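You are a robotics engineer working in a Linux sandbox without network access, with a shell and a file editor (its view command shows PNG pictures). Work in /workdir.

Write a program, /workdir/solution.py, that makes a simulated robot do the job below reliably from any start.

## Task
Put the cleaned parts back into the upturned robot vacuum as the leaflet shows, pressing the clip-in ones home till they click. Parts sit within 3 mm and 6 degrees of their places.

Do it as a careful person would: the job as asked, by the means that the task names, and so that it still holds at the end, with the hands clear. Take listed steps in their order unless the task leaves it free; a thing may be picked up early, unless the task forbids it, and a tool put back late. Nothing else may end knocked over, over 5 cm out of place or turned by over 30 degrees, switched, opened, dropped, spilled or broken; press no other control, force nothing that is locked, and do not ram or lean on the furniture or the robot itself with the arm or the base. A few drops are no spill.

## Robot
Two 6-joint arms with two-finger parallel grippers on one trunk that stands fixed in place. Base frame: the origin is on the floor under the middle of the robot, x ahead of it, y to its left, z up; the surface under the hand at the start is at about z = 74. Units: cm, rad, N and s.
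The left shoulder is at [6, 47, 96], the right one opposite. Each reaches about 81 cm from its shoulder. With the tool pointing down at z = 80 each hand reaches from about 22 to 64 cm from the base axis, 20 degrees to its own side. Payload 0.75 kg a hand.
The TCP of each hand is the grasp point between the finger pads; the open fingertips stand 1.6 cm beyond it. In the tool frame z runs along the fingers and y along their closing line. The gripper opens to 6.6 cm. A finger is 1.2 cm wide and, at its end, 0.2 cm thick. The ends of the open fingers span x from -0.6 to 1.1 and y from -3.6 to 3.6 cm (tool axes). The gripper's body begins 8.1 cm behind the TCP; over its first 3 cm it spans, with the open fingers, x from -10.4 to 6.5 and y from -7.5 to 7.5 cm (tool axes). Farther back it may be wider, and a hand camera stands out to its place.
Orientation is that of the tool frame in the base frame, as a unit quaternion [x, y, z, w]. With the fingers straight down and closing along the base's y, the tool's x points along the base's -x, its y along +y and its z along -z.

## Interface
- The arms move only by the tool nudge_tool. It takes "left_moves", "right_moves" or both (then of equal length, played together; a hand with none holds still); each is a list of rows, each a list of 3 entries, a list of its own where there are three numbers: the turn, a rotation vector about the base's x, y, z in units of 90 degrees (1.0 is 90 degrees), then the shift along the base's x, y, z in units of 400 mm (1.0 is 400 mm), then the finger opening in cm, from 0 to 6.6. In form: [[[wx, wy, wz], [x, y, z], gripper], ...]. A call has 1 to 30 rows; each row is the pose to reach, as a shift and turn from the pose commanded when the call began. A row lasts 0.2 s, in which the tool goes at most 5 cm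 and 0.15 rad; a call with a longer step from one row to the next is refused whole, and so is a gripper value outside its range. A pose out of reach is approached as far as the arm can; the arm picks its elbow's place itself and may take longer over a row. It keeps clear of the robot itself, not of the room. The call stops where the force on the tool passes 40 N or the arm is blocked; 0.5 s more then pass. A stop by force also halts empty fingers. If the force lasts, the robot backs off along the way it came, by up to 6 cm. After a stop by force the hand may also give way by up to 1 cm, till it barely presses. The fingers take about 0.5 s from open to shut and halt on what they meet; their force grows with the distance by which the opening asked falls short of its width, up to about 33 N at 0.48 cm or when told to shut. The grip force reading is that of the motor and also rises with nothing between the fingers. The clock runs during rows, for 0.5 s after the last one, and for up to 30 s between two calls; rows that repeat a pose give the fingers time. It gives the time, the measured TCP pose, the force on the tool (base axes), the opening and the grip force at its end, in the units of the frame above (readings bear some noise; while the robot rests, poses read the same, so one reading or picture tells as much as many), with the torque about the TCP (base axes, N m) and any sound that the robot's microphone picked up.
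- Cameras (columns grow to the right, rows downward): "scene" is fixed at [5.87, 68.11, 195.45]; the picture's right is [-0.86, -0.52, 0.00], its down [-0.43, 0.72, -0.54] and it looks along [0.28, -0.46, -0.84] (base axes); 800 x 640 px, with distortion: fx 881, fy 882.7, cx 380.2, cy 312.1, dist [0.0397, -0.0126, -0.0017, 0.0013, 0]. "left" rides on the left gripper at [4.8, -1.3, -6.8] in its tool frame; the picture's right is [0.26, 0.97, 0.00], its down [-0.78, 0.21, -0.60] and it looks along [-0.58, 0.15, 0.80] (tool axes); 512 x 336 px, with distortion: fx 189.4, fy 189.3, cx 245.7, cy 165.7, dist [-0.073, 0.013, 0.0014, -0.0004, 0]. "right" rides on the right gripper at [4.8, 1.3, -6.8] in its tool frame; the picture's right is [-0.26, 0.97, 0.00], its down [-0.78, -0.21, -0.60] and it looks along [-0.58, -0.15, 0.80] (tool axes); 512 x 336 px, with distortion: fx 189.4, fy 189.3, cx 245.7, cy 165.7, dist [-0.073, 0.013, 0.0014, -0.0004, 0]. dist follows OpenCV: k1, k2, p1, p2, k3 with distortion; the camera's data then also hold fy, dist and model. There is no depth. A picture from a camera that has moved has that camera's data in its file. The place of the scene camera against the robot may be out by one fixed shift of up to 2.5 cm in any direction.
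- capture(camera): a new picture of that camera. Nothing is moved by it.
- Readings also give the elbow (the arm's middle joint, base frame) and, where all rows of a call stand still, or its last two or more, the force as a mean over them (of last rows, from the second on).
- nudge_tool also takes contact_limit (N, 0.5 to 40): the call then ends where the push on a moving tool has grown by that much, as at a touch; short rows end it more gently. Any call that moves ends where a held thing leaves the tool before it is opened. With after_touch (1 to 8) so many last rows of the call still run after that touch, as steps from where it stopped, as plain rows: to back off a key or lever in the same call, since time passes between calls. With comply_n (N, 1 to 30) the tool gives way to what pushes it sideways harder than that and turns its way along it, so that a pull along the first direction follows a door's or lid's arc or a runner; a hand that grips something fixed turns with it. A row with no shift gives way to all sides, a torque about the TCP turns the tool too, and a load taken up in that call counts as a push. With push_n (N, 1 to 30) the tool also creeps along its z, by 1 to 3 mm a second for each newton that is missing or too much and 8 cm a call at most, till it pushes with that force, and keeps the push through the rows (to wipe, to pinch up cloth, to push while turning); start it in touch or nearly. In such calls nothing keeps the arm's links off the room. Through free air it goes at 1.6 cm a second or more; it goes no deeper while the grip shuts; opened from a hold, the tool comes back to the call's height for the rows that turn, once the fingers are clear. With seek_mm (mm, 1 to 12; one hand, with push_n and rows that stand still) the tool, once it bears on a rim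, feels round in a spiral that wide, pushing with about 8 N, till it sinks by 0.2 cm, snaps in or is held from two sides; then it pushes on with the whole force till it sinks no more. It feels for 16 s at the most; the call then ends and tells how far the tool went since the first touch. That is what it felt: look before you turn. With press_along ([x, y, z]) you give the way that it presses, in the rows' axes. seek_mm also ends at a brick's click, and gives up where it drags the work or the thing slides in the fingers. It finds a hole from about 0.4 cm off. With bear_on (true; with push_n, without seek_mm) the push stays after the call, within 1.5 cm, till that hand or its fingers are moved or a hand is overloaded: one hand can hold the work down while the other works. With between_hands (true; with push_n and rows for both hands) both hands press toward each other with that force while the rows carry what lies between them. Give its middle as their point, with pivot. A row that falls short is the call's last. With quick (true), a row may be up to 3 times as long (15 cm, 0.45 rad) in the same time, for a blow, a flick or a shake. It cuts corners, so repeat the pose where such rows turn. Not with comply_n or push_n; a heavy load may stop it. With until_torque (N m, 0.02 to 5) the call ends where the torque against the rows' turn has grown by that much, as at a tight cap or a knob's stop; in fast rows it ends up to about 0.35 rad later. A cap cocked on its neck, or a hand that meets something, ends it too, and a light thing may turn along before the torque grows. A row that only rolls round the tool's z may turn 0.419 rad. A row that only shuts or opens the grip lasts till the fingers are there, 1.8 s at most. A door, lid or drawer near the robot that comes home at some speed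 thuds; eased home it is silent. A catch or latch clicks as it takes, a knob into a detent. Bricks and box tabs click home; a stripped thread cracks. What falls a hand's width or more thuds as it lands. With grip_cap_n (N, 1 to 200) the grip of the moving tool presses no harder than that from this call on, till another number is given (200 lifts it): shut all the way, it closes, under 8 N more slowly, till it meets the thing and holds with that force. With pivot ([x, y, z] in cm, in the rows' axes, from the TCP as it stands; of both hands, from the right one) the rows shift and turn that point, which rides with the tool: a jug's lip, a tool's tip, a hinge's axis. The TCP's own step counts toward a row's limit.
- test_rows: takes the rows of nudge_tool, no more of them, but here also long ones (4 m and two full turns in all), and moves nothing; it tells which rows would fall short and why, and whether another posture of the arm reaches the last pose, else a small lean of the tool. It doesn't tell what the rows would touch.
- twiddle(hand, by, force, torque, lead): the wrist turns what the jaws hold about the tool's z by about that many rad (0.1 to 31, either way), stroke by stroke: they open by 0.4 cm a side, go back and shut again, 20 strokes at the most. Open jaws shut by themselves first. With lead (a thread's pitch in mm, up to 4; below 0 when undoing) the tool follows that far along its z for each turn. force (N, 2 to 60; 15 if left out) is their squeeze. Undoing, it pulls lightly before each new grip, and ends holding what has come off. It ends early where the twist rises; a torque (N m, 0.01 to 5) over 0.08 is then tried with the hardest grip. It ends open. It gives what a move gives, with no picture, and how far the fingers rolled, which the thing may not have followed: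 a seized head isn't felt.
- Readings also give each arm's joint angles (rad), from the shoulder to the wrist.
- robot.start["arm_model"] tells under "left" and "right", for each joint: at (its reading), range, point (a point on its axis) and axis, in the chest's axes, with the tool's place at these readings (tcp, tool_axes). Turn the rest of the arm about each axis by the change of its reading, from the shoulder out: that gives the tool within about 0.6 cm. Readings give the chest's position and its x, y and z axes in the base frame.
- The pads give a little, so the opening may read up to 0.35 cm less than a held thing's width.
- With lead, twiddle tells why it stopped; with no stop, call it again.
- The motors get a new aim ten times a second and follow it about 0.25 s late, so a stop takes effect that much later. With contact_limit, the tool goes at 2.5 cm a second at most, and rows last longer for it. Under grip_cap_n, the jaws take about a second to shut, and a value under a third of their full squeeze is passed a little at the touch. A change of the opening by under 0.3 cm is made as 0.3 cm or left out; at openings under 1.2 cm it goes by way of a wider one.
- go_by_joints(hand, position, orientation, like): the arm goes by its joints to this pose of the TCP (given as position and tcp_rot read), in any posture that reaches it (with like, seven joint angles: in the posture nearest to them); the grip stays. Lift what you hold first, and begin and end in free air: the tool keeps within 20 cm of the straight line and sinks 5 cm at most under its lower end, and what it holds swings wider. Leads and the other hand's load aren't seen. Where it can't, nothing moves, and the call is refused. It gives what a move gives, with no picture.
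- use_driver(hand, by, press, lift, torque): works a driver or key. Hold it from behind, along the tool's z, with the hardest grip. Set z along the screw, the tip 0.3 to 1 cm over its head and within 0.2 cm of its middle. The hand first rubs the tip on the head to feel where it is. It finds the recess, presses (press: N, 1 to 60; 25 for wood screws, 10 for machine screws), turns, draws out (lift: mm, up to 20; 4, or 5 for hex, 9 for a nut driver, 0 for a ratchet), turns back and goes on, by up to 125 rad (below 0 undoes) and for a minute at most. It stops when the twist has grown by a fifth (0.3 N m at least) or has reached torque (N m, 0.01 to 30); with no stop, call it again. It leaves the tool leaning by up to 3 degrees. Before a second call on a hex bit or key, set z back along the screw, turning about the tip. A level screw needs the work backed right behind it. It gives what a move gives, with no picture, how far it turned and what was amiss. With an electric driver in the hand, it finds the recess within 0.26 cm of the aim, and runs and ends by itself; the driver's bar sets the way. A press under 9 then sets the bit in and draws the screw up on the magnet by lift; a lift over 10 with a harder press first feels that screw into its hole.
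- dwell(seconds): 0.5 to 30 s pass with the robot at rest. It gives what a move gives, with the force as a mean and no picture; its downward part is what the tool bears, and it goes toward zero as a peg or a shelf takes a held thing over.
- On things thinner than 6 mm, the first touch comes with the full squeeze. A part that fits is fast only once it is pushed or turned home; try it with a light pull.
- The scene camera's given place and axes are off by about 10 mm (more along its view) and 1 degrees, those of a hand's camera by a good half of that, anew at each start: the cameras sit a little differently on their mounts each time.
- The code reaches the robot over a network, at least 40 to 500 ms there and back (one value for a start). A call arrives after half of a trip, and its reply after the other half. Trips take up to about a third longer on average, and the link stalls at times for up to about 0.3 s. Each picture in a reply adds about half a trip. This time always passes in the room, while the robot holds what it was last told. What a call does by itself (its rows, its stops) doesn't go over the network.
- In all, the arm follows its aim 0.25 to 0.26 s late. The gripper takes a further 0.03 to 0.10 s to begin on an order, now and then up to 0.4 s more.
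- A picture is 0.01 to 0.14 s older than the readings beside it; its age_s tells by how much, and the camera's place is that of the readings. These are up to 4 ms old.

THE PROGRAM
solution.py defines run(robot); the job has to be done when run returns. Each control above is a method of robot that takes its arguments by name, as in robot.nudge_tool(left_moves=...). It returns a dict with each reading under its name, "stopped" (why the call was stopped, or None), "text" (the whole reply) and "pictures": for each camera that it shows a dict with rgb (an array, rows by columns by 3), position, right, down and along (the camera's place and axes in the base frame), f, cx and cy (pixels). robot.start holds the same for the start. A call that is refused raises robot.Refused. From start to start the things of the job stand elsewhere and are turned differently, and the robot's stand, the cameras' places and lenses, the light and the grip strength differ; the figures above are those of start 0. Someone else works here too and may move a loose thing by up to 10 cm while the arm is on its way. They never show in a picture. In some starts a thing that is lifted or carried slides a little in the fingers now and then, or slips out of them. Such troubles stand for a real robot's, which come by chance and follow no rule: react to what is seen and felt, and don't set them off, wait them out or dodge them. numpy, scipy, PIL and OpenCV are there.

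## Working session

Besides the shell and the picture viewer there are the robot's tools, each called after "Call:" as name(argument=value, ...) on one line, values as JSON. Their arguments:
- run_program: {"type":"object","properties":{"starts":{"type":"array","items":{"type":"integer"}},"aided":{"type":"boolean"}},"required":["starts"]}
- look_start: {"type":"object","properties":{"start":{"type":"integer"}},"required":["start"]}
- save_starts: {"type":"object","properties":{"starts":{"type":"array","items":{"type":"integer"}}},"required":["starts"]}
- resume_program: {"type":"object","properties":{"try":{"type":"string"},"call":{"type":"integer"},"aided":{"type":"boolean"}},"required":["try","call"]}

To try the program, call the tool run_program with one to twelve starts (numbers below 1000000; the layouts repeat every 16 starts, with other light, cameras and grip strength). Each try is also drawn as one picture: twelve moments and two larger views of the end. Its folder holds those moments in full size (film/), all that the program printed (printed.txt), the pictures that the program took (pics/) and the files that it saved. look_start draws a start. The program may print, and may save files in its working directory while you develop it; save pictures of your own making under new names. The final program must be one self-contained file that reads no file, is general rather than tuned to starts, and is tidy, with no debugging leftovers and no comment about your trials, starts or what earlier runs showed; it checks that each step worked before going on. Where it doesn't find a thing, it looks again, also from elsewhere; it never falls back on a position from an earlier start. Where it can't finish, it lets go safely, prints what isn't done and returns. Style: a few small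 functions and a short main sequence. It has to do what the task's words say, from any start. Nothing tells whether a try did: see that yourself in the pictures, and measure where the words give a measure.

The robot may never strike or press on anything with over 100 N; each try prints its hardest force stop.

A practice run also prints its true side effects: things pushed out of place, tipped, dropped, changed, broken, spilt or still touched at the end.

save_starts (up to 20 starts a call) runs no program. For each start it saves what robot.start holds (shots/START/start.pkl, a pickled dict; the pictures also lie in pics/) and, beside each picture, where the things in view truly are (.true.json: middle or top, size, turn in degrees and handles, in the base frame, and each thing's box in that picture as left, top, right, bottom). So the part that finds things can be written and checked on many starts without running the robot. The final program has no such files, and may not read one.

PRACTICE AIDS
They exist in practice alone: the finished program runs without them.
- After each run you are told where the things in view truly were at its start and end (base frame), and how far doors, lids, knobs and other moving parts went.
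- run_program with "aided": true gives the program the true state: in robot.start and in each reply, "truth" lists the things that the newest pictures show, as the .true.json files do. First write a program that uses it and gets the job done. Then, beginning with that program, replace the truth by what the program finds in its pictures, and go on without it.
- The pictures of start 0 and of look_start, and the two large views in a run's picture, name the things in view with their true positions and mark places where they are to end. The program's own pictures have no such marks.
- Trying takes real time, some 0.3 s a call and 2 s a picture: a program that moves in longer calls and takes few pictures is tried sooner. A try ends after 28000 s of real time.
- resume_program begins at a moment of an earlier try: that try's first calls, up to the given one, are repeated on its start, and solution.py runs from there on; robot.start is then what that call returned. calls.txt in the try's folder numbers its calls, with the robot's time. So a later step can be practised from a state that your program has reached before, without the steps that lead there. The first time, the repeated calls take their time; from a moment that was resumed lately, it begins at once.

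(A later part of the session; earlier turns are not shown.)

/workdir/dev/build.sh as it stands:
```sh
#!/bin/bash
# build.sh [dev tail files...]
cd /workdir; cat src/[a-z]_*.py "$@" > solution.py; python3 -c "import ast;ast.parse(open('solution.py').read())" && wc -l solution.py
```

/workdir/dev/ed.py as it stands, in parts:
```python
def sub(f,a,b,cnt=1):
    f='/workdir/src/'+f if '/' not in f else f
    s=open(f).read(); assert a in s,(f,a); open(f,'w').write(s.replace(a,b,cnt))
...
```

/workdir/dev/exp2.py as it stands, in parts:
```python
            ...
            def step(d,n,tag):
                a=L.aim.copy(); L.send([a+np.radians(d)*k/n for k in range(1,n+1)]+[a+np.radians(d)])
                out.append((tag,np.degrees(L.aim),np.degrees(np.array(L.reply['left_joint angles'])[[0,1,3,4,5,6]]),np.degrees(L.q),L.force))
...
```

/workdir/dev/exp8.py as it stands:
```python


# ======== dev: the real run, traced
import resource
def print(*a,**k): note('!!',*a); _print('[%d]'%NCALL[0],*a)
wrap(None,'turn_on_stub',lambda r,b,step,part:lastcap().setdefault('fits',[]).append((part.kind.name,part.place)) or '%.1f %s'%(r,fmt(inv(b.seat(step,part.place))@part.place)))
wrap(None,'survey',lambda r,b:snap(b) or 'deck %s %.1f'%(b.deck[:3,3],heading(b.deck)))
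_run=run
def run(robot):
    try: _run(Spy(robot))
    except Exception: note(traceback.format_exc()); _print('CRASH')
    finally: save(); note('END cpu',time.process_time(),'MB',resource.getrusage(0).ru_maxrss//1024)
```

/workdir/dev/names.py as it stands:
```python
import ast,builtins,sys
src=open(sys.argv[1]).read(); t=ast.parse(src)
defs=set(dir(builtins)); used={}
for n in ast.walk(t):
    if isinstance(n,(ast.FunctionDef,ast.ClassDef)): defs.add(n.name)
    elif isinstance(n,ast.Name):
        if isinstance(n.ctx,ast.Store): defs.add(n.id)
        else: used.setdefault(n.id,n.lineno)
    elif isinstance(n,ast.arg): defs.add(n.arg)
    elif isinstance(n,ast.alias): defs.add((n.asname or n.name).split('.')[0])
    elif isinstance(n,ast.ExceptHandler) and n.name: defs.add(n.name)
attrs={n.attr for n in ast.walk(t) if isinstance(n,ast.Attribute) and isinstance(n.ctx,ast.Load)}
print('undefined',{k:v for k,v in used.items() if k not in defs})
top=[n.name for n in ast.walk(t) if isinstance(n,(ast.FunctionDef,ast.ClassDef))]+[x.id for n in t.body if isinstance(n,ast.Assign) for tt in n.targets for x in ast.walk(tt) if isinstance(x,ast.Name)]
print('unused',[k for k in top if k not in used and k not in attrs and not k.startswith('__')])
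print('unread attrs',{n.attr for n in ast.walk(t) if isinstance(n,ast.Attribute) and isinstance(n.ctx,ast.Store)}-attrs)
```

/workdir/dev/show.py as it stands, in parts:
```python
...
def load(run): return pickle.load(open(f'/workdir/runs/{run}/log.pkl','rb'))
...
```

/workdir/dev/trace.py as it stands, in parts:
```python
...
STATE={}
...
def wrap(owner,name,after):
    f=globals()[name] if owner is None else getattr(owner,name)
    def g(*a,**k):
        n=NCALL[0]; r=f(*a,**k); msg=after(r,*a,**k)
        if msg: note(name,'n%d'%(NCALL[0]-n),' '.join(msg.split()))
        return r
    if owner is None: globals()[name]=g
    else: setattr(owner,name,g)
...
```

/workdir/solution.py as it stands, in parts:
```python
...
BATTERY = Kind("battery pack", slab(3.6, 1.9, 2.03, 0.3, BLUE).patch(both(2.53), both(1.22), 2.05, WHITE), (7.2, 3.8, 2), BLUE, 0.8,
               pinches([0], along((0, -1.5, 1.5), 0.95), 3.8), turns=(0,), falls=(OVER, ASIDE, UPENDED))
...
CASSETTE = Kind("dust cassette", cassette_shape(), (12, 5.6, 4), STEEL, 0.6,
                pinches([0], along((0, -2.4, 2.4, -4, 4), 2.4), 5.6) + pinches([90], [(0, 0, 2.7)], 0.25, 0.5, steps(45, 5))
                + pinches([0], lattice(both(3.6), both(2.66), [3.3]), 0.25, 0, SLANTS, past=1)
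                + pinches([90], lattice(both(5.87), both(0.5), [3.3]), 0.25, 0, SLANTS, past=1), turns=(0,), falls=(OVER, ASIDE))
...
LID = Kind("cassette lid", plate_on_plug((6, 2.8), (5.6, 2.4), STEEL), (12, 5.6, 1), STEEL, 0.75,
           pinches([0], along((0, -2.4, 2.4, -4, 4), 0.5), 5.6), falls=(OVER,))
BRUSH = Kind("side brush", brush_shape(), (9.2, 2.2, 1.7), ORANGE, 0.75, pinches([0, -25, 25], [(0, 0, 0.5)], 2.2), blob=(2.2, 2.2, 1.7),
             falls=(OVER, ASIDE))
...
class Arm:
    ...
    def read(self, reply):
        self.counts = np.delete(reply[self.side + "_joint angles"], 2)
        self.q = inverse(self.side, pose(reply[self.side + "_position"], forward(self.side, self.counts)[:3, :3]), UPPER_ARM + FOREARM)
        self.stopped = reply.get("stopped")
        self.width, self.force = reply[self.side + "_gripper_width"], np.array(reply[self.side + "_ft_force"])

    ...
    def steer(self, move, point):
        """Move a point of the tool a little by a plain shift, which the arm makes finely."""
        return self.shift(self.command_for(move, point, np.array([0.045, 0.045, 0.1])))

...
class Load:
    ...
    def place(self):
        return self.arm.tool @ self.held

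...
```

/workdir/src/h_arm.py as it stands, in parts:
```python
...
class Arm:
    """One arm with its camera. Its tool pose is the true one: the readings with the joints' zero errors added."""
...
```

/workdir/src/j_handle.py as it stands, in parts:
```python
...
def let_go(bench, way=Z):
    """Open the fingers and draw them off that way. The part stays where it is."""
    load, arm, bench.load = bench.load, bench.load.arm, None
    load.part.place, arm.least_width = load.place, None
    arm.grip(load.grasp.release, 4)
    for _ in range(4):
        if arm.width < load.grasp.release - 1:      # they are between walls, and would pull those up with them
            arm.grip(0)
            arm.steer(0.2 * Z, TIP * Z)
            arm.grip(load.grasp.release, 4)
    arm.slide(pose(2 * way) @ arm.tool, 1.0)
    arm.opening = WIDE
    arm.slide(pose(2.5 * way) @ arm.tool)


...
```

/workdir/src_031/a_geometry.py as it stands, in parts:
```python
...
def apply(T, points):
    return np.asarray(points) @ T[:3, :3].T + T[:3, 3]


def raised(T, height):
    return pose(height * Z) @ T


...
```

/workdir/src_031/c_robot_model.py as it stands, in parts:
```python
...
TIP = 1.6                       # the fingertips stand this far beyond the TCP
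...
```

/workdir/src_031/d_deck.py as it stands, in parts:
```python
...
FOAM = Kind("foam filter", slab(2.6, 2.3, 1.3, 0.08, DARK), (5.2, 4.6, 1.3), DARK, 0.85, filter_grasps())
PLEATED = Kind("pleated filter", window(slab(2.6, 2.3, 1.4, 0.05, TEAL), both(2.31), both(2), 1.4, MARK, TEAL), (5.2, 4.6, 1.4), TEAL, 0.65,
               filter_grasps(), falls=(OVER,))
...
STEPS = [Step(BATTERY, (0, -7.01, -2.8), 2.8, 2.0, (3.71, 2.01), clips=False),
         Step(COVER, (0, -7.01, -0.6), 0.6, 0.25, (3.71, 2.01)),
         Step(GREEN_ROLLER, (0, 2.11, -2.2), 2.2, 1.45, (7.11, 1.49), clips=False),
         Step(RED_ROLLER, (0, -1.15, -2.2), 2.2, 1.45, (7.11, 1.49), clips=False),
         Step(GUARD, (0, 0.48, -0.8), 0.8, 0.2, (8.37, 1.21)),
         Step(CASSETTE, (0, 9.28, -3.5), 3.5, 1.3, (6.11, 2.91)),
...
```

```bash
cd /workdir; cat dev/exp12.py | head -40; cat > dev/exp13.py <<'E'


# ======== dev: the filters are let go too deep
del STEPS[:5]; del STEPS[4:]
_lw=Arm.lower
def lw(self,goal,point=TIP*Z):
    b=STATE.get('b')
    if b and b.load and b.load.part.kind in (FOAM,PLEATED) and goal[2,3]>81: goal=raised(goal,-0.35)
    return _lw(self,goal,point)
Arm.lower=lw
_ins=insert
def insert(bench,step,turn):
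    STATE['b']=bench; return _ins(bench,step,turn)
wrap(Arm,'grip',lambda r,a,o,rows=4,**k:'%.1f -> %.2f tip %s F %s'%(o,a.width,apply(a.tool,TIP*Z),a.force))
E
grep -n "STEPS" src/*.py
```

```text
# ======== dev: upset or drop parts on purpose; the normal job has to recover
def print(*a,**k): note('!!',*a); _print('[%d]'%NCALL[0],*a)
class Duck: pass
def grounded(kind,turn):
    rows=kind.shape.rows[kind.shape.rows[:,12]<0.5]; ends=np.vstack([apply(turn,rows[:,:3])+k*rows[:,12:13] for k in (-1,1)])
    return pose(-ends.min(0)-np.ptp(ends,axis=0)*[.5,.5,0])@turn
def true_now(kind,near):
    for l in LOG[::-1]:
        c=[t for t in l['r'].get('truth',[]) if t['name']==kind.name]
        if c and l['call']=='capture': return min(c,key=lambda t:np.linalg.norm(np.array(t['centre'])-near))
def reorient(b,part,turns,grasps,lift=0):
    d=Duck(); d.grasps=grasps
    for _ in range(5):
        spots=[s for s in resting_spots(b,part) if s[2,2]>.99 and abs(s[2,3]-TABLE)<.01]
        now=grounded(part.kind,pose((0,0,0),part.place[:3,:3])); 
        goals=[s@raised(grounded(part.kind,t),lift) for s in spots for t in turns]
        r=plan_route(d,part.place,goals,[s@now for s in spots],b.obstacles(part))
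        if not r: raise Trouble('no route to upset it')
        note('UPSET',part.kind.name,len(r),r[0][0],tiltof(part.place@r[0][1].tool),tiltof(r[0][2]@r[0][1].tool))
        if not pick(b,r[0][0],part,r[0][1]):
            if part.place is None: locate(b,part)
            continue
        put_down(b,r[0][2])
        if len(r)==1:
            if part.place is not None: part.lose()
            return
    raise Trouble('upset failed')


wrap(None,'pick',lambda r,b,side,part,g:'%s w%.2f up %s'%(r,b.arms[side].width,None if part.place is None else part.place[2,2].round(2)))
def _loc(r,b,part):
    t=true_now(part.kind,part.place[:3,3]); return '%s at %s up %.2f TRUE %s'%(part.kind.name,part.place[:3,3],part.place[2,2],t and (t['centre'],t['tilt']))
wrap(None,'locate',_loc)
_lg=let_go
def let_go(b,way=Z):
    if STATE.get('old'):
        arm=b.load.arm; arm.least_width=None; way=unit(-arm.tool[:3,2]+Z)
    return _lg(b,way)
src/d_deck.py:208:STEPS = [Step(BATTERY, (0, -7.01, -2.8), 2.8, 2.0, (3.71, 2.01), clips=False),
src/i_find.py:39:        self.parts, self.load, self.bounds, self.surveys = [Part(step.kind) for step in STEPS], None, None, 0
src/k_main.py:67:    seat = next(bench.seat(step) for step in STEPS if step.kind is CASSETTE)
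src/k_main.py:68:    return max(reach_costs(step.kind, goals_of(bench, step, seat @ step.seat)).min() for step in STEPS if step.within) > 1.7
src/k_main.py:208:    bench, left = Bench([Arm(robot, side) for side in SHOULDER]), list(STEPS)
src/k_main.py:220:    leave(bench, (left or STEPS)[0])
```

```bash
cd /workdir; python3 - <<'E'
s=open('dev/exp13.py').read().replace("del STEPS[:5]; del STEPS[4:]\n","""_ds=do_step
def do_step(b,step):
    near=any(p.kind is BRUSH and p.place is not None and p.place[0,3]<23 for p in b.parts) or STATE.get('near')
    STATE['near']=near
    if step.kind in ((BATTERY,BRUSH) if near else (CASSETTE,FOAM,PLEATED,LID)): _ds(b,step)
""")
open('dev/exp13.py','w').write(s)
E
dev/build.sh dev/hooks.py dev/trace.py dev/exp8.py dev/exp13.py; python3 dev/names.py solution.py
```

```text
2055 solution.py
undefined {}
unused []
unread attrs {'n'}
```

Call:
run_program(starts=[154,10,157,141,145,146])

```text
start 154: the program ran to its end; ended at 452 s after 287 calls; force stops 0; side effects: none; picture: runs/032_start154/film.png
truly, at the start (base frame, cm): robot vacuum middle [40.3, -12.0, 77.9], turned -85.0 degrees; battery pack middle [26.7, 11.1, 75.0], turned -82.0 degrees; brush roller middle [24.2, -50.6, 75.4], turned 70.0 degrees; brush roller middle [31.2, -47.0, 75.4], turned -90.0 degrees; foam filter middle [25.7, -65.9, 74.6], turned 160.0 degrees; pleated filter middle [38.3, -60.2, 74.7], turned -85.0 degrees; battery cover middle [34.8, 21.0, 74.5], turned 162.0 degrees; drive wheel unit middle [49.5, 12.3, 75.6], turned -160.0 degrees; drive wheel unit middle [28.3, 32.4, 75.6], turned -50.0 degrees; swivel caster middle [41.7, 8.8, 75.7], turned -85.0 degrees; side brush middle [21.6, 11.7, 74.8], turned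 -90.0 degrees; side brush middle [47.3, 37.7, 74.8], turned -38.0 degrees; roller guard middle [41.6, -43.2, 75.2], turned -114.0 degrees; dust cassette middle [61.9, -44.0, 76.0], turned 39.0 degrees; cassette lid middle [53.0, -60.9, 74.5], turned -164.0 degrees
truly, at the end (base frame, cm): robot vacuum middle [40.3, -12.0, 77.9], turned -85.0 degrees; battery pack middle [33.3, -12.6, 79.2], turned -85.0 degrees; brush roller middle [24.2, -50.6, 75.4], turned 70.0 degrees; brush roller middle [31.2, -47.0, 75.4], turned -90.0 degrees; foam filter middle [25.7, -65.9, 74.6], turned 160.0 degrees; pleated filter middle [38.3, -60.2, 74.7], turned -85.0 degrees; battery cover middle [34.8, 21.0, 74.5], turned 162.0 degrees; drive wheel unit middle [49.5, 12.3, 75.6], turned -160.0 degrees; drive wheel unit middle [28.3, 32.4, 75.6], turned -50.0 degrees; swivel caster middle [41.7, 8.8, 75.7], turned -85.0 degrees; side brush middle [31.5, -21.7, 81.9], turned 94.0 degrees; side brush middle [30.0, -3.8, 81.9], turned 94.0 degrees; roller guard middle [41.6, -43.2, 75.2], turned -114.0 degrees; dust cassette middle [61.9, -44.0, 76.0], turned 39.0 degrees; cassette lid middle [53.0, -60.9, 74.5], turned -164.0 degrees

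start 10: the program ran to its end; ended at 521 s after 312 calls; force stops 0; side effects: none; picture: runs/032_start10/film.png
truly, at the start (base frame, cm): robot vacuum middle [40.3, -12.0, 77.9], turned -85.0 degrees; battery pack middle [26.7, 11.1, 75.0], turned -82.0 degrees; brush roller middle [24.2, -50.6, 75.4], turned 70.0 degrees; brush roller middle [31.2, -47.0, 75.4], turned -90.0 degrees; foam filter middle [25.7, -65.9, 74.6], turned 160.0 degrees; pleated filter middle [38.3, -60.2, 74.7], turned -85.0 degrees; battery cover middle [34.8, 21.0, 74.5], turned 162.0 degrees; drive wheel unit middle [49.5, 12.3, 75.6], turned -160.0 degrees; drive wheel unit middle [28.3, 32.4, 75.6], turned -50.0 degrees; swivel caster middle [41.7, 8.8, 75.7], turned -85.0 degrees; side brush middle [21.6, 11.7, 74.8], turned -90.0 degrees; side brush middle [47.3, 37.7, 74.8], turned -38.0 degrees; roller guard middle [41.6, -43.2, 75.2], turned -114.0 degrees; dust cassette middle [61.9, -44.0, 76.0], turned 39.0 degrees; cassette lid middle [53.0, -60.9, 74.5], turned -164.0 degrees; leaflet middle [69.0, 17.0, 87.3], turned -90.0 degrees
truly, at the end (base frame, cm): robot vacuum middle [40.3, -12.0, 77.9], turned -85.0 degrees; battery pack middle [33.3, -12.5, 79.2], turned -85.0 degrees; brush roller middle [24.2, -50.6, 75.4], turned 70.0 degrees; brush roller middle [31.2, -47.0, 75.4], turned -90.0 degrees; foam filter middle [25.7, -65.9, 74.6], turned 160.0 degrees; pleated filter middle [38.3, -60.2, 74.7], turned -85.0 degrees; battery cover middle [34.8, 21.0, 74.5], turned 162.0 degrees; drive wheel unit middle [49.5, 12.3, 75.6], turned -160.0 degrees; drive wheel unit middle [28.3, 32.4, 75.6], turned -50.0 degrees; swivel caster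 middle [41.7, 8.8, 75.7], turned -85.0 degrees; side brush middle [31.5, -21.7, 81.9], turned 95.0 degrees; side brush middle [30.0, -3.8, 81.9], turned 94.0 degrees; roller guard middle [41.6, -43.2, 75.2], turned -114.0 degrees; dust cassette middle [61.9, -44.0, 76.0], turned 39.0 degrees; cassette lid middle [53.0, -60.9, 74.5], turned -164.0 degrees

start 157: the program ran to its end; ended at 611 s after 340 calls; force stops 0; side effects: none; picture: runs/032_start157/film.png
truly, at the start (base frame, cm): robot vacuum middle [45.5, -10.9, 77.9], turned -90.0 degrees; battery pack middle [50.2, 13.8, 75.0], turned 81.0 degrees; brush roller middle [43.1, -40.6, 75.4], turned 87.0 degrees; brush roller middle [32.1, -42.4, 75.4], turned -81.0 degrees; foam filter middle [31.1, -64.0, 74.6], turned -12.0 degrees; pleated filter middle [39.3, -59.7, 74.7], turned -35.0 degrees; battery cover middle [51.1, 31.5, 74.5], turned -13.0 degrees; drive wheel unit middle [36.9, 11.4, 75.6], turned -85.0 degrees; drive wheel unit middle [27.4, 10.4, 75.6], turned -8.0 degrees; swivel caster middle [24.6, -0.9, 75.7], turned 122.0 degrees; side brush middle [60.2, 23.9, 74.8], turned -97.0 degrees; side brush middle [34.9, 37.5, 74.8], turned -105.0 degrees; roller guard middle [57.2, -47.1, 75.2], turned -176.0 degrees; dust cassette middle [61.6, -35.5, 76.0], turned -170.0 degrees; cassette lid middle [55.6, -58.8, 74.5], turned -35.0 degrees; leaflet middle [74.0, 17.0, 87.3], turned -90.0 degrees
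truly, at the end (base frame, cm): robot vacuum middle [45.8, -10.9, 77.9], turned -90.0 degrees; battery pack middle [50.2, 13.8, 75.0], turned 81.0 degrees; brush roller middle [43.1, -40.6, 75.4], turned 87.0 degrees; brush roller middle [32.1, -42.4, 75.4], turned -81.0 degrees; foam filter middle [54.9, -13.8, 78.5], turned -91.0 degrees; pleated filter middle [55.0, -13.9, 79.8], turned -91.0 degrees; battery cover middle [51.1, 31.5, 74.5], turned -13.0 degrees; drive wheel unit middle [36.9, 11.4, 75.6], turned -85.0 degrees; drive wheel unit middle [27.4, 10.4, 75.6], turned -8.0 degrees; swivel caster middle [24.6, -0.9, 75.7], turned 122.0 degrees; side brush middle [60.2, 23.9, 74.8], turned -97.0 degrees; side brush middle [34.9, 37.5, 74.8], turned -105.0 degrees; roller guard middle [57.2, -47.1, 75.2], turned -176.0 degrees; dust cassette middle [55.1, -10.9, 79.4], turned -90.0 degrees; cassette lid middle [55.1, -10.9, 81.3], turned 90.0 degrees

start 141: the program ran to its end; ended at 566 s after 359 calls; force stops 0; side effects: none; picture: runs/032_start141/film.png
truly, at the start (base frame, cm): robot vacuum middle [45.5, -10.9, 77.9], turned -90.0 degrees; battery pack middle [50.2, 13.8, 75.0], turned 81.0 degrees; brush roller middle [43.1, -40.6, 75.4], turned 87.0 degrees; brush roller middle [32.1, -42.4, 75.4], turned -81.0 degrees; foam filter middle [31.1, -64.0, 74.6], turned -12.0 degrees; pleated filter middle [39.3, -59.7, 74.7], turned -35.0 degrees; battery cover middle [51.1, 31.5, 74.5], turned -13.0 degrees; drive wheel unit middle [36.9, 11.4, 75.6], turned -85.0 degrees; drive wheel unit middle [27.4, 10.4, 75.6], turned -8.0 degrees; swivel caster middle [24.6, -0.9, 75.7], turned 122.0 degrees; side brush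 middle [60.2, 23.9, 74.8], turned -97.0 degrees; side brush middle [34.9, 37.5, 74.8], turned -105.0 degrees; roller guard middle [57.2, -47.1, 75.2], turned -176.0 degrees; dust cassette middle [61.6, -35.5, 76.0], turned -170.0 degrees; cassette lid middle [55.6, -58.8, 74.5], turned -35.0 degrees; leaflet middle [74.0, 17.0, 87.3], turned -90.0 degrees
truly, at the end (base frame, cm): robot vacuum middle [45.8, -10.9, 77.9], turned -90.0 degrees; battery pack middle [50.2, 13.8, 75.0], turned 81.0 degrees; brush roller middle [43.1, -40.6, 75.4], turned 87.0 degrees; brush roller middle [32.1, -42.4, 75.4], turned -81.0 degrees; foam filter middle [55.0, -13.6, 78.5], turned -90.0 degrees; pleated filter middle [55.1, -13.7, 79.8], turned -90.0 degrees; battery cover middle [51.1, 31.5, 74.5], turned -13.0 degrees; drive wheel unit middle [36.9, 11.4, 75.6], turned -85.0 degrees; drive wheel unit middle [27.4, 10.4, 75.6], turned -8.0 degrees; swivel caster middle [24.6, -0.9, 75.7], turned 122.0 degrees; side brush middle [34.9, 37.5, 74.8], turned -105.0 degrees; roller guard middle [57.2, -47.1, 75.2], turned -176.0 degrees; dust cassette middle [55.1, -10.8, 79.4], turned -90.0 degrees; cassette lid middle [55.1, -10.8, 81.3], turned 90.0 degrees

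start 145: the program ran to its end; ended at 1002 s after 554 calls; force stops 0; side effects: none; picture: runs/032_start145/film.png
truly, at the start (base frame, cm): robot vacuum middle [46.2, -8.4, 77.9], turned -89.0 degrees; battery pack middle [41.3, 14.5, 75.0], turned -124.0 degrees; brush roller middle [28.1, -36.5, 75.4], turned 105.0 degrees; brush roller middle [34.8, -33.7, 75.4], turned -86.0 degrees; foam filter middle [35.3, -52.6, 74.6], turned 18.0 degrees; pleated filter middle [47.0, -52.6, 74.7], turned -41.0 degrees; battery cover middle [32.7, 38.8, 74.5], turned 10.0 degrees; drive wheel unit middle [42.0, 25.1, 75.6], turned -141.0 degrees; drive wheel unit middle [47.6, 38.8, 75.6], turned -31.0 degrees; swivel caster middle [32.8, 27.9, 75.7], turned -37.0 degrees; side brush middle [56.2, 17.3, 74.8], turned 81.0 degrees; side brush middle [56.1, 36.4, 74.8], turned 50.0 degrees; roller guard middle [43.9, -35.9, 75.2], turned -101.0 degrees; dust cassette middle [62.6, -32.1, 76.0], turned -157.0 degrees; cassette lid middle [57.5, -51.2, 74.5], turned 109.0 degrees
truly, at the end (base frame, cm): robot vacuum middle [46.2, -8.4, 77.9], turned -89.0 degrees; battery pack middle [41.3, 14.5, 75.0], turned -124.0 degrees; brush roller middle [28.1, -36.5, 75.4], turned 105.0 degrees; brush roller middle [34.8, -33.7, 75.4], turned -86.0 degrees; foam filter middle [55.5, -11.2, 78.5], turned -89.0 degrees; pleated filter middle [55.5, -11.2, 79.8], turned -88.0 degrees; battery cover middle [32.7, 38.8, 74.5], turned 10.0 degrees; drive wheel unit middle [42.0, 25.1, 75.6], turned -141.0 degrees; drive wheel unit middle [47.6, 38.8, 75.6], turned -31.0 degrees; swivel caster middle [32.8, 27.9, 75.7], turned -37.0 degrees; side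 brush middle [56.2, 17.3, 74.8], turned 81.0 degrees; side brush middle [56.1, 36.4, 74.8], turned 50.0 degrees; roller guard middle [43.9, -35.9, 75.2], turned -101.0 degrees; dust cassette middle [55.5, -8.2, 79.4], turned -89.0 degrees; cassette lid middle [55.5, -8.2, 81.3], turned -89.0 degrees
[177] the foam filter has tipped in the fingers
[213] the foam filter has tipped in the fingers
[458] the cassette lid does not go into its place

start 146: the program ran to its end; ended at 706 s after 460 calls; force stops 0; side effects: none; picture: runs/032_start146/film.png
truly, at the start (base frame, cm): robot vacuum middle [45.1, 3.0, 77.9], turned -90.0 degrees; battery pack middle [31.4, 45.4, 75.0], turned 106.0 degrees; brush roller middle [33.7, -30.8, 75.4], turned 111.0 degrees; brush roller middle [26.7, -4.6, 75.4], turned -90.0 degrees; foam filter middle [31.6, -44.2, 74.6], turned -115.0 degrees; pleated filter middle [35.8, -18.8, 74.7], turned -26.0 degrees; battery cover middle [46.1, 48.0, 74.5], turned 136.0 degrees; drive wheel unit middle [38.1, 22.9, 75.6], turned -94.0 degrees; drive wheel unit middle [38.1, 33.8, 75.6], turned 28.0 degrees; swivel caster middle [29.2, 26.2, 75.7], turned -122.0 degrees; side brush middle [58.2, 37.6, 74.8], turned 87.0 degrees; side brush middle [56.3, 26.7, 74.8], turned -149.0 degrees; roller guard middle [45.0, -22.7, 75.2], turned -91.0 degrees; dust cassette middle [63.1, -20.5, 76.0], turned 26.0 degrees; cassette lid middle [60.9, -37.3, 74.5], turned 143.0 degrees
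truly, at the end (base frame, cm): robot vacuum middle [43.6, 0.0, 77.9], turned -96.0 degrees; battery pack middle [31.4, 45.4, 75.0], turned 106.0 degrees; brush roller middle [33.7, -30.8, 75.4], turned 111.0 degrees; brush roller middle [26.7, -4.6, 75.4], turned -90.0 degrees; foam filter middle [52.3, -4.0, 78.5], turned 84.0 degrees; pleated filter middle [52.4, -3.9, 79.8], turned 84.0 degrees; battery cover middle [46.1, 48.0, 74.5], turned 136.0 degrees; drive wheel unit middle [38.1, 22.9, 75.6], turned -94.0 degrees; drive wheel unit middle [38.1, 33.8, 75.6], turned 28.0 degrees; swivel caster middle [29.2, 26.2, 75.7], turned -122.0 degrees; side brush middle [58.2, 37.6, 74.8], turned 87.0 degrees; side brush middle [56.3, 26.7, 74.8], turned -149.0 degrees; roller guard middle [44.8, -23.8, 75.2], turned -88.0 degrees; dust cassette middle [52.8, -1.0, 79.4], turned -96.0 degrees; cassette lid middle [52.8, -1.0, 81.3], turned -96.0 degrees
```

```bash
cd /workdir; for s in 157 141 145 146; do echo == $s; awk '/foam filter/{f=1} /cassette lid/{f=0} f' runs/032_start$s/trace.txt | grep -E "grip|lower|HEARD|press|!!|choose" | cut -c1-150; done; for s in 154 10; do echo == $s; grep -E "STOP|drag|!!|lower" runs/032_start$s/trace.txt | cut -c1-200; done
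```

```text
== 157
[163] choose_route n0 foam filter right w4.6 tilt 15/15 turn 180 from [ 31. -64.] to [ 56. -14.]
[175] lower n4 above -0.00 off [-0.17 0.04] rot [0.2 0.7 0.3] F [-3.7 3.1 1.1]
[176] grip n1 0.0 -> 3.04 tip [ 31.46 -64.41 74.57] F [-2.5 1.7 3.7]
[192] lower n4 above -0.17 off [-0.13 -0.01] rot [-0.4 0.7 -0.5] F [ 5.8 2.7 -1.1]
[194] grip n1 6.4 -> 4.38 tip [ 55.43 -14.49 81.17] F [ 1. 0.6 -0.4]
[195] grip n1 0.0 -> 0.00 tip [ 55.15 -14.46 81.12] F [-2.6 -1.9 -0.6]
[197] grip n1 6.4 -> 6.44 tip [ 55.45 -14.28 81.76] F [-6.3 -4.1 0.4]
[215] lower n5 above 0.62 off [0.15 0.07] rot [-0. 0.3 0. ] F [-6.2 -3.3 5.9]
[216] press n17 HOME clicked False
[219] choose_route n0 pleated filter right w4.6 tilt 15/15 turn 180 from [ 40. -60.] to [ 56. -14.]
[231] lower n4 above 0.06 off [ 0.03 -0.03] rot [ 0.3 0.4 -0.1] F [-4.5 2.2 2.7]
[232] grip n1 0.0 -> 4.48 tip [ 39.91 -60.31 74.8 ] F [-3.5 1. 1.8]
[248] lower n4 above 0.03 off [ 0.03 -0.02] rot [-0.3 0.5 -0.6] F [-8.7 -5.2 1.9]
[250] grip n1 6.4 -> 4.58 tip [ 55.47 -14.68 81.38] F [-9.8 -5.8 1.2]
[251] grip n1 0.0 -> 4.48 tip [ 55.5 -14.68 81.38] F [-3.9 -1.7 3.4]
[253] grip n1 6.4 -> 4.62 tip [ 55.48 -14.66 81.43] F [-2.6 -1.2 1.7]
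[254] grip n1 0.0 -> 0.00 tip [ 55.71 -14.58 81.45] F [ 2. 1.7 -0.2]
[256] grip n1 6.4 -> 6.37 tip [ 55.06 -14.19 81.67] F [-9. -3.6 -0.7]
[275] lower n5 above 0.70 off [0.1 0.02] rot [ 0.6 -0.7 -0. ] F [-4.9 -3.5 3.8]
[276] press n18 HOME clicked False
== 141
[164] choose_route n0 foam filter right w4.6 tilt 15/15 turn 180 from [ 31. -64.] to [ 56. -14.]
[176] lower n4 above -0.03 off [-0.01 -0.02] rot [ 0.2 0.5 -0. ] F [-1.5 0.5 2.4]
[177] grip n1 0.0 -> 3.04 tip [ 31.57 -64.31 74.53] F [-0.4 -0.3 2.7]
[200] lower n4 above -0.02 off [-0.12 0.1 ] rot [-0.3 0.2 -0.5] F [ 5. 1.9 -0.6]
[202] grip n1 6.4 -> 4.60 tip [ 55.37 -14.51 81.41] F [ 1.2 0. -0.7]
[203] grip n1 0.0 -> 0.00 tip [ 55.17 -14.51 81.39] F [-1.9 -0.2 -0.8]
[205] grip n1 6.4 -> 6.40 tip [ 55.35 -14.42 81.72] F [-7.7 -5.1 1.6]
[222] lower n6 above 0.58 off [0.22 0.12] rot [ 0.1 -0.3 -0. ] F [6.1 4.7 5.1]
[223] press n16 HOME clicked False
[226] choose_route n0 pleated filter right w4.6 tilt 15/15 turn 180 from [ 40. -60.] to [ 55. -14.]
[239] lower n5 above -0.04 off [-0.04 -0. ] rot [0.1 0.1 0. ] F [-1.2 2. 2. ]
[240] grip n1 0.0 -> 4.48 tip [ 39.68 -60.28 74.7 ] F [-1.7 0.5 2.5]
[256] lower n5 above -0.06 off [-0.03 0.07] rot [ 0. 0.1 -0.6] F [3. 1.4 5. ]
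[258] grip n1 6.4 -> 4.56 tip [ 55.37 -14.53 81.32] F [-1.6 0.1 5.1]
[259] grip n1 0.0 -> 4.48 tip [ 55.38 -14.53 81.32] F [0.9 0.9 4.1]
[261] grip n1 6.4 -> 4.56 tip [ 55.37 -14.53 81.34] F [-6.1 -3.6 3.4]
[262] grip n1 0.0 -> 4.48 tip [ 55.38 -14.51 81.35] F [-7.7 -4.4 0.8]
[264] grip n1 6.4 -> 6.36 tip [ 55. -14.05 81.53] F [-4.1 -0.6 1. ]
[281] lower n6 above 0.68 off [0.27 0.16] rot [ 0.4 -0.8 0.3] F [-3.5 -2. 4. ]
[282] press n16 HOME clicked False
== 145
[159] choose_route n0 foam filter right w5.2 tilt 15/15 turn 0 from [ 35. -53.] to [ 56. -11.]
[170] lower n3 above 0.05 off [-0.08 0.01] rot [ 0.1 0.2 -0.4] F [-2.7 1.5 2.2]
[171] grip n1 0.0 -> 3.88 tip [ 35.3 -52.69 74.62] F [-2.9 1.7 4.1]
[177] !! the foam filter has tipped in the fingers
[189] lower n2 above 0.05 off [-0.02 -0.03] rot [ 0.1 -0.3 -0.4] F [ 0.2 -0.4 1.1]
[190] grip n1 6.6 -> 6.56 tip [ 35.34 -52.76 75.18] F [ 0.2 -1.3 1.7]
[195] choose_route n0 foam filter right w4.6 tilt 25/25 turn 0 from [ 35. -53.] to [ 56. -11.]
[207] lower n4 above 0.03 off [ 0.08 -0.04] rot [ 0.1 0.8 -0.4] F [-4.2 -0.3 3.1]
[208] grip n1 0.0 -> 3.07 tip [ 35.71 -52.39 74.54] F [-3.7 0.6 3.8]
[213] !! the foam filter has tipped in the fingers
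[225] lower n3 above 0.04 off [ 0.07 -0.02] rot [ 0.1 0.6 -0.5] F [-2.2 0.3 2.3]
[226] grip n1 6.4 -> 6.37 tip [ 35.72 -52.51 75.39] F [-3.4 -0.5 1.4]
[230] choose_route n0 foam filter right w5.2 tilt -15/-15 turn 0 from [ 35. -53.] to [ 56. -11.]
[243] lower n4 above -0.03 off [-0.04 0.02] rot [ 0.4 0.5 -0.6] F [-1.5 -0.1 2.4]
[244] grip n1 0.0 -> 3.88 tip [ 35.09 -52.18 74.72] F [-4.1 1.5 3.7]
[266] lower n11 above 0.02 off [ 0.26 -0.12] rot [-0.1 -0.8 -1.6] F [ 2.3 -0.9 1.6]
[268] grip n1 6.6 -> 6.58 tip [ 55.3 -10.83 81.59] F [-3.3 -3.7 1.2]
[284] lower n6 above 0.51 off [0.11 0.02] rot [ 0.2 -0.3 -0. ] F [-0.8 -2.2 7.1]
[285] press n15 HOME clicked False
[288] choose_route n0 pleated filter right w4.6 tilt 23/25 turn 180 from [ 47. -52.] to [ 56. -11.]
[300] lower n4 above 0.05 off [-0.04 -0.02] rot [ 0.2 0.1 -0.3] F [ 0.2 -0.1 0.6]
[301] grip n1 0.0 -> 4.48 tip [ 47.17 -52.58 74.92] F [-1.4 -0.1 3.5]
[324] lower n5 above -0.03 off [ 0.08 -0.03] rot [ 0.1 0.3 -0. ] F [-0.6 -1.2 4.2]
[326] grip n1 6.4 -> 4.58 tip [ 55.61 -11.33 81.47] F [2.1 0.4 7.8]
[327] grip n1 0.0 -> 4.49 tip [ 55.6 -11.32 81.45] F [ 0.2 -0.7 5.6]
[329] grip n1 6.4 -> 4.58 tip [ 55.6 -11.33 81.48] F [-8.8 -4. 2.9]
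[330] grip n1 0.0 -> 4.48 tip [ 55.61 -11.33 81.51] F [-8. -5.5 1.1]
[332] grip n1 6.4 -> 4.62 tip [ 55.59 -11.34 81.59] F [3.2 0.7 0. ]
[333] grip n1 0.0 -> 0.00 tip [ 55.57 -11.34 81.66] F [-3.2 -1.6 0.5]
[335] grip n1 6.4 -> 6.43 tip [ 55.52 -11.3 81.81] F [-5.2 -2.8 -0.2]
[353] lower n6 above 0.55 off [0.15 0.02] rot [ 0.4 -0.9 -0.1] F [-1. -1.6 5.2]
[354] press n17 HOME clicked False
== 146
[245] choose_route n0 foam filter right w4.6 tilt 30/30 turn 0 from [ 32. -44.] to [53. -4.]
[257] lower n5 above -0.08 off [-0.14 -0.09] rot [-0. -0.2 -0.8] F [0.7 0.7 2. ]
[258] grip n1 0.0 -> 2.98 tip [ 32.06 -44.14 74.38] F [0.1 0.5 3. ]
[273] lower n5 above -0.02 off [-0.09 0.05] rot [-0.5 0.4 0.1] F [ 5.8 4.5 -0.9]
[275] grip n1 6.4 -> 4.49 tip [53.11 -4.01 81.33] F [ 3.3 1. -1.3]
[276] grip n1 0.0 -> 0.06 tip [53.07 -3.98 81.33] F [ 1.6 0.7 -0.7]
[278] grip n1 6.4 -> 4.58 tip [53.03 -4.07 81.37] F [ 0.5 0. -3.5]
[279] grip n1 0.0 -> 0.00 tip [52.86 -4.14 81.35] F [-1.4 -1.4 -0.8]
[281] grip n1 6.4 -> 6.44 tip [53.07 -3.86 81.82] F [ 2.4 2.6 -1.2]
[297] lower n6 above 0.47 off [0.18 0.08] rot [ 0.8 -0.9 -0.5] F [1.2 2.5 5.2]
[298] press n15 HOME clicked False
[301] choose_route n0 pleated filter right w5.2 tilt 1/0 turn None from [ 36. -19.] to [ 47. -43.]
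[313] lower n4 above -0.02 off [-0.01 -0.08] rot [-0.4 0. 0.6] F [-0.9 -1.3 2. ]
[314] grip n1 0.0 -> 5.08 tip [ 36.53 -18.57 74.57] F [-0.2 -1.6 1.3]
[331] lower n5 above 0.19 off [ 0.11 -0.01] rot [-0.2 -0.7 -0.5] F [ 2.2 -1.3 8.7]
[332] grip n1 6.6 -> 6.58 tip [ 47.26 -42.94 74.3 ] F [0.9 0.2 0.9]
[336] choose_route n0 pleated filter right w4.6 tilt 31/30 turn 0 from [ 47. -43.] to [53. -4.]
[350] lower n4 above -0.05 off [0.04 0.02] rot [-0.3 0.6 -0.3] F [-6. -2.5 1.7]
[351] grip n1 0.0 -> 4.48 tip [ 47.58 -42.56 74.65] F [-3.4 -1.2 1.3]
[385] lower n5 above 0.30 off [-0.05 0.15] rot [ 0.6 0. -0.3] F [-4.6 -2.1 3.5]
[387] grip n1 6.4 -> 6.38 tip [52.99 -4.5 81.29] F [ 0.1 -0.7 1.1]
[401] lower n6 above 0.47 off [0.04 0. ] rot [ 0.6 -0.3 0.5] F [6.2 5.3 3.5]
[402] press n13 HOME clicked False
== 154
[113] lower n4 above 0.02 off [-0.16 -0.12] rot [-0.3 -0.2 -0.2] F [-1.3 -2.4 2.9]
[129] lower n4 above -0.01 off [ 0. -0.03] rot [-0.2 0.4 0.4] F [-3.7 -2.7 0.9]
[146] lower n4 above 0.86 off [0.11 0.02] rot [-0.1 0.1 -0.2] F [3. 1.6 7.5]
[153] STOP None [('left hand out of reach, approached as far as the arm can', "row 13 (row 13: the arm would meet the robot's body; short by 1.1 cm and 0.0 rad)")]
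[164] lower n4 above 0.96 off [-0.03 -0.12] rot [ 0.6 0.1 -0.3] F [-1. 5.4 6.2]
[166] drag n14 side brush by [ 5.36 -4.5 0. ]
[184] lower n6 above -0.05 off [-0.02 -0. ] rot [-0.3 -0. -0.4] F [0.9 1.3 0.6]
[199] lower n3 above -0.05 off [ 0.05 -0.03] rot [-0.7 0.2 -0.5] F [-1.7 -2.9 1.5]
[217] lower n4 above 0.91 off [-0.06 0.09] rot [-0.4 0.4 0.2] F [-3.4 -2.7 2.7]
[244] lower n5 above -0.05 off [-0.18 -0.07] rot [0. 1. 0.4] F [ 4.7 -0.4 -1.6]
[259] lower n3 above 0.00 off [-0.01 0.01] rot [ 0.4 -0.3 -0.1] F [ 0.5 -1.9 2.3]
[277] lower n4 above 1.01 off [-0.05 -0.05] rot [-0.2 0.2 -0.6] F [-4.6 6.4 2.5]
== 10
[115] lower n3 above -0.01 off [ 0.04 -0.14] rot [-0.6 0.3 -0.7] F [-1.9 -6. 2.7]
[130] lower n4 above 0.04 off [-0.07 0.06] rot [0. 0.1 0.1] F [ 0.5 -1.2 0.9]
[148] lower n5 above 0.85 off [0.1 0.05] rot [ 0.5 -0.2 -0.2] F [ 0.8 -0.2 6.1]
[155] STOP None [('left hand out of reach, approached as far as the arm can', "row 13 (row 13: the arm would meet the robot's body; short by 1.1 cm and 0.0 rad)")]
[167] lower n4 above 0.88 off [-0.02 -0.02] rot [ 0.9 -0. 0.3] F [-0.9 2.8 6.5]
[169] drag n15 side brush by [ 5.36 -4.5 0. ]
[186] lower n5 above 0.01 off [-0.04 -0.12] rot [-0.5 0.1 -0.4] F [-3.2 -6.9 -0.1]
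[202] lower n4 above -0.07 off [ 0.07 -0.07] rot [-0.3 -0.1 0.1] F [1.3 0.3 2.3]
[220] lower n4 above 0.87 off [-0.02 0.05] rot [-0. 0.2 -0. ] F [-0.6 0.1 9. ]
[246] lower n5 above 0.02 off [-0.07 -0. ] rot [-0.1 0. 0.2] F [2. 0.2 1.7]
[283] lower n4 above -0.02 off [ 0.01 -0.03] rot [0.1 0. 0.1] F [ 1.5 -2.5 1. ]
[302] lower n4 above 0.91 off [-0.06 -0.03] rot [ 0.4 0.2 -0.2] F [-4.7 9.5 2.9]
```

```bash
cd /workdir/dev; python3 - <<'E'
from ed import *
sub('j_handle.py','''    for _ in range(4):
        if arm.width < load.grasp.release - 1: ''','''    for _ in range(5):
        if arm.width < load.grasp.release - 1: ''')
sub('j_handle.py','arm.steer(0.2 * Z, TIP * Z)','arm.steer(0.25 * Z, TIP * Z)')
E
cd ..; cp -r src src_033; dev/build.sh dev/hooks.py dev/trace.py dev/exp8.py; python3 dev/names.py solution.py
```

```text
2037 solution.py
undefined {}
unused []
unread attrs {'n'}
```

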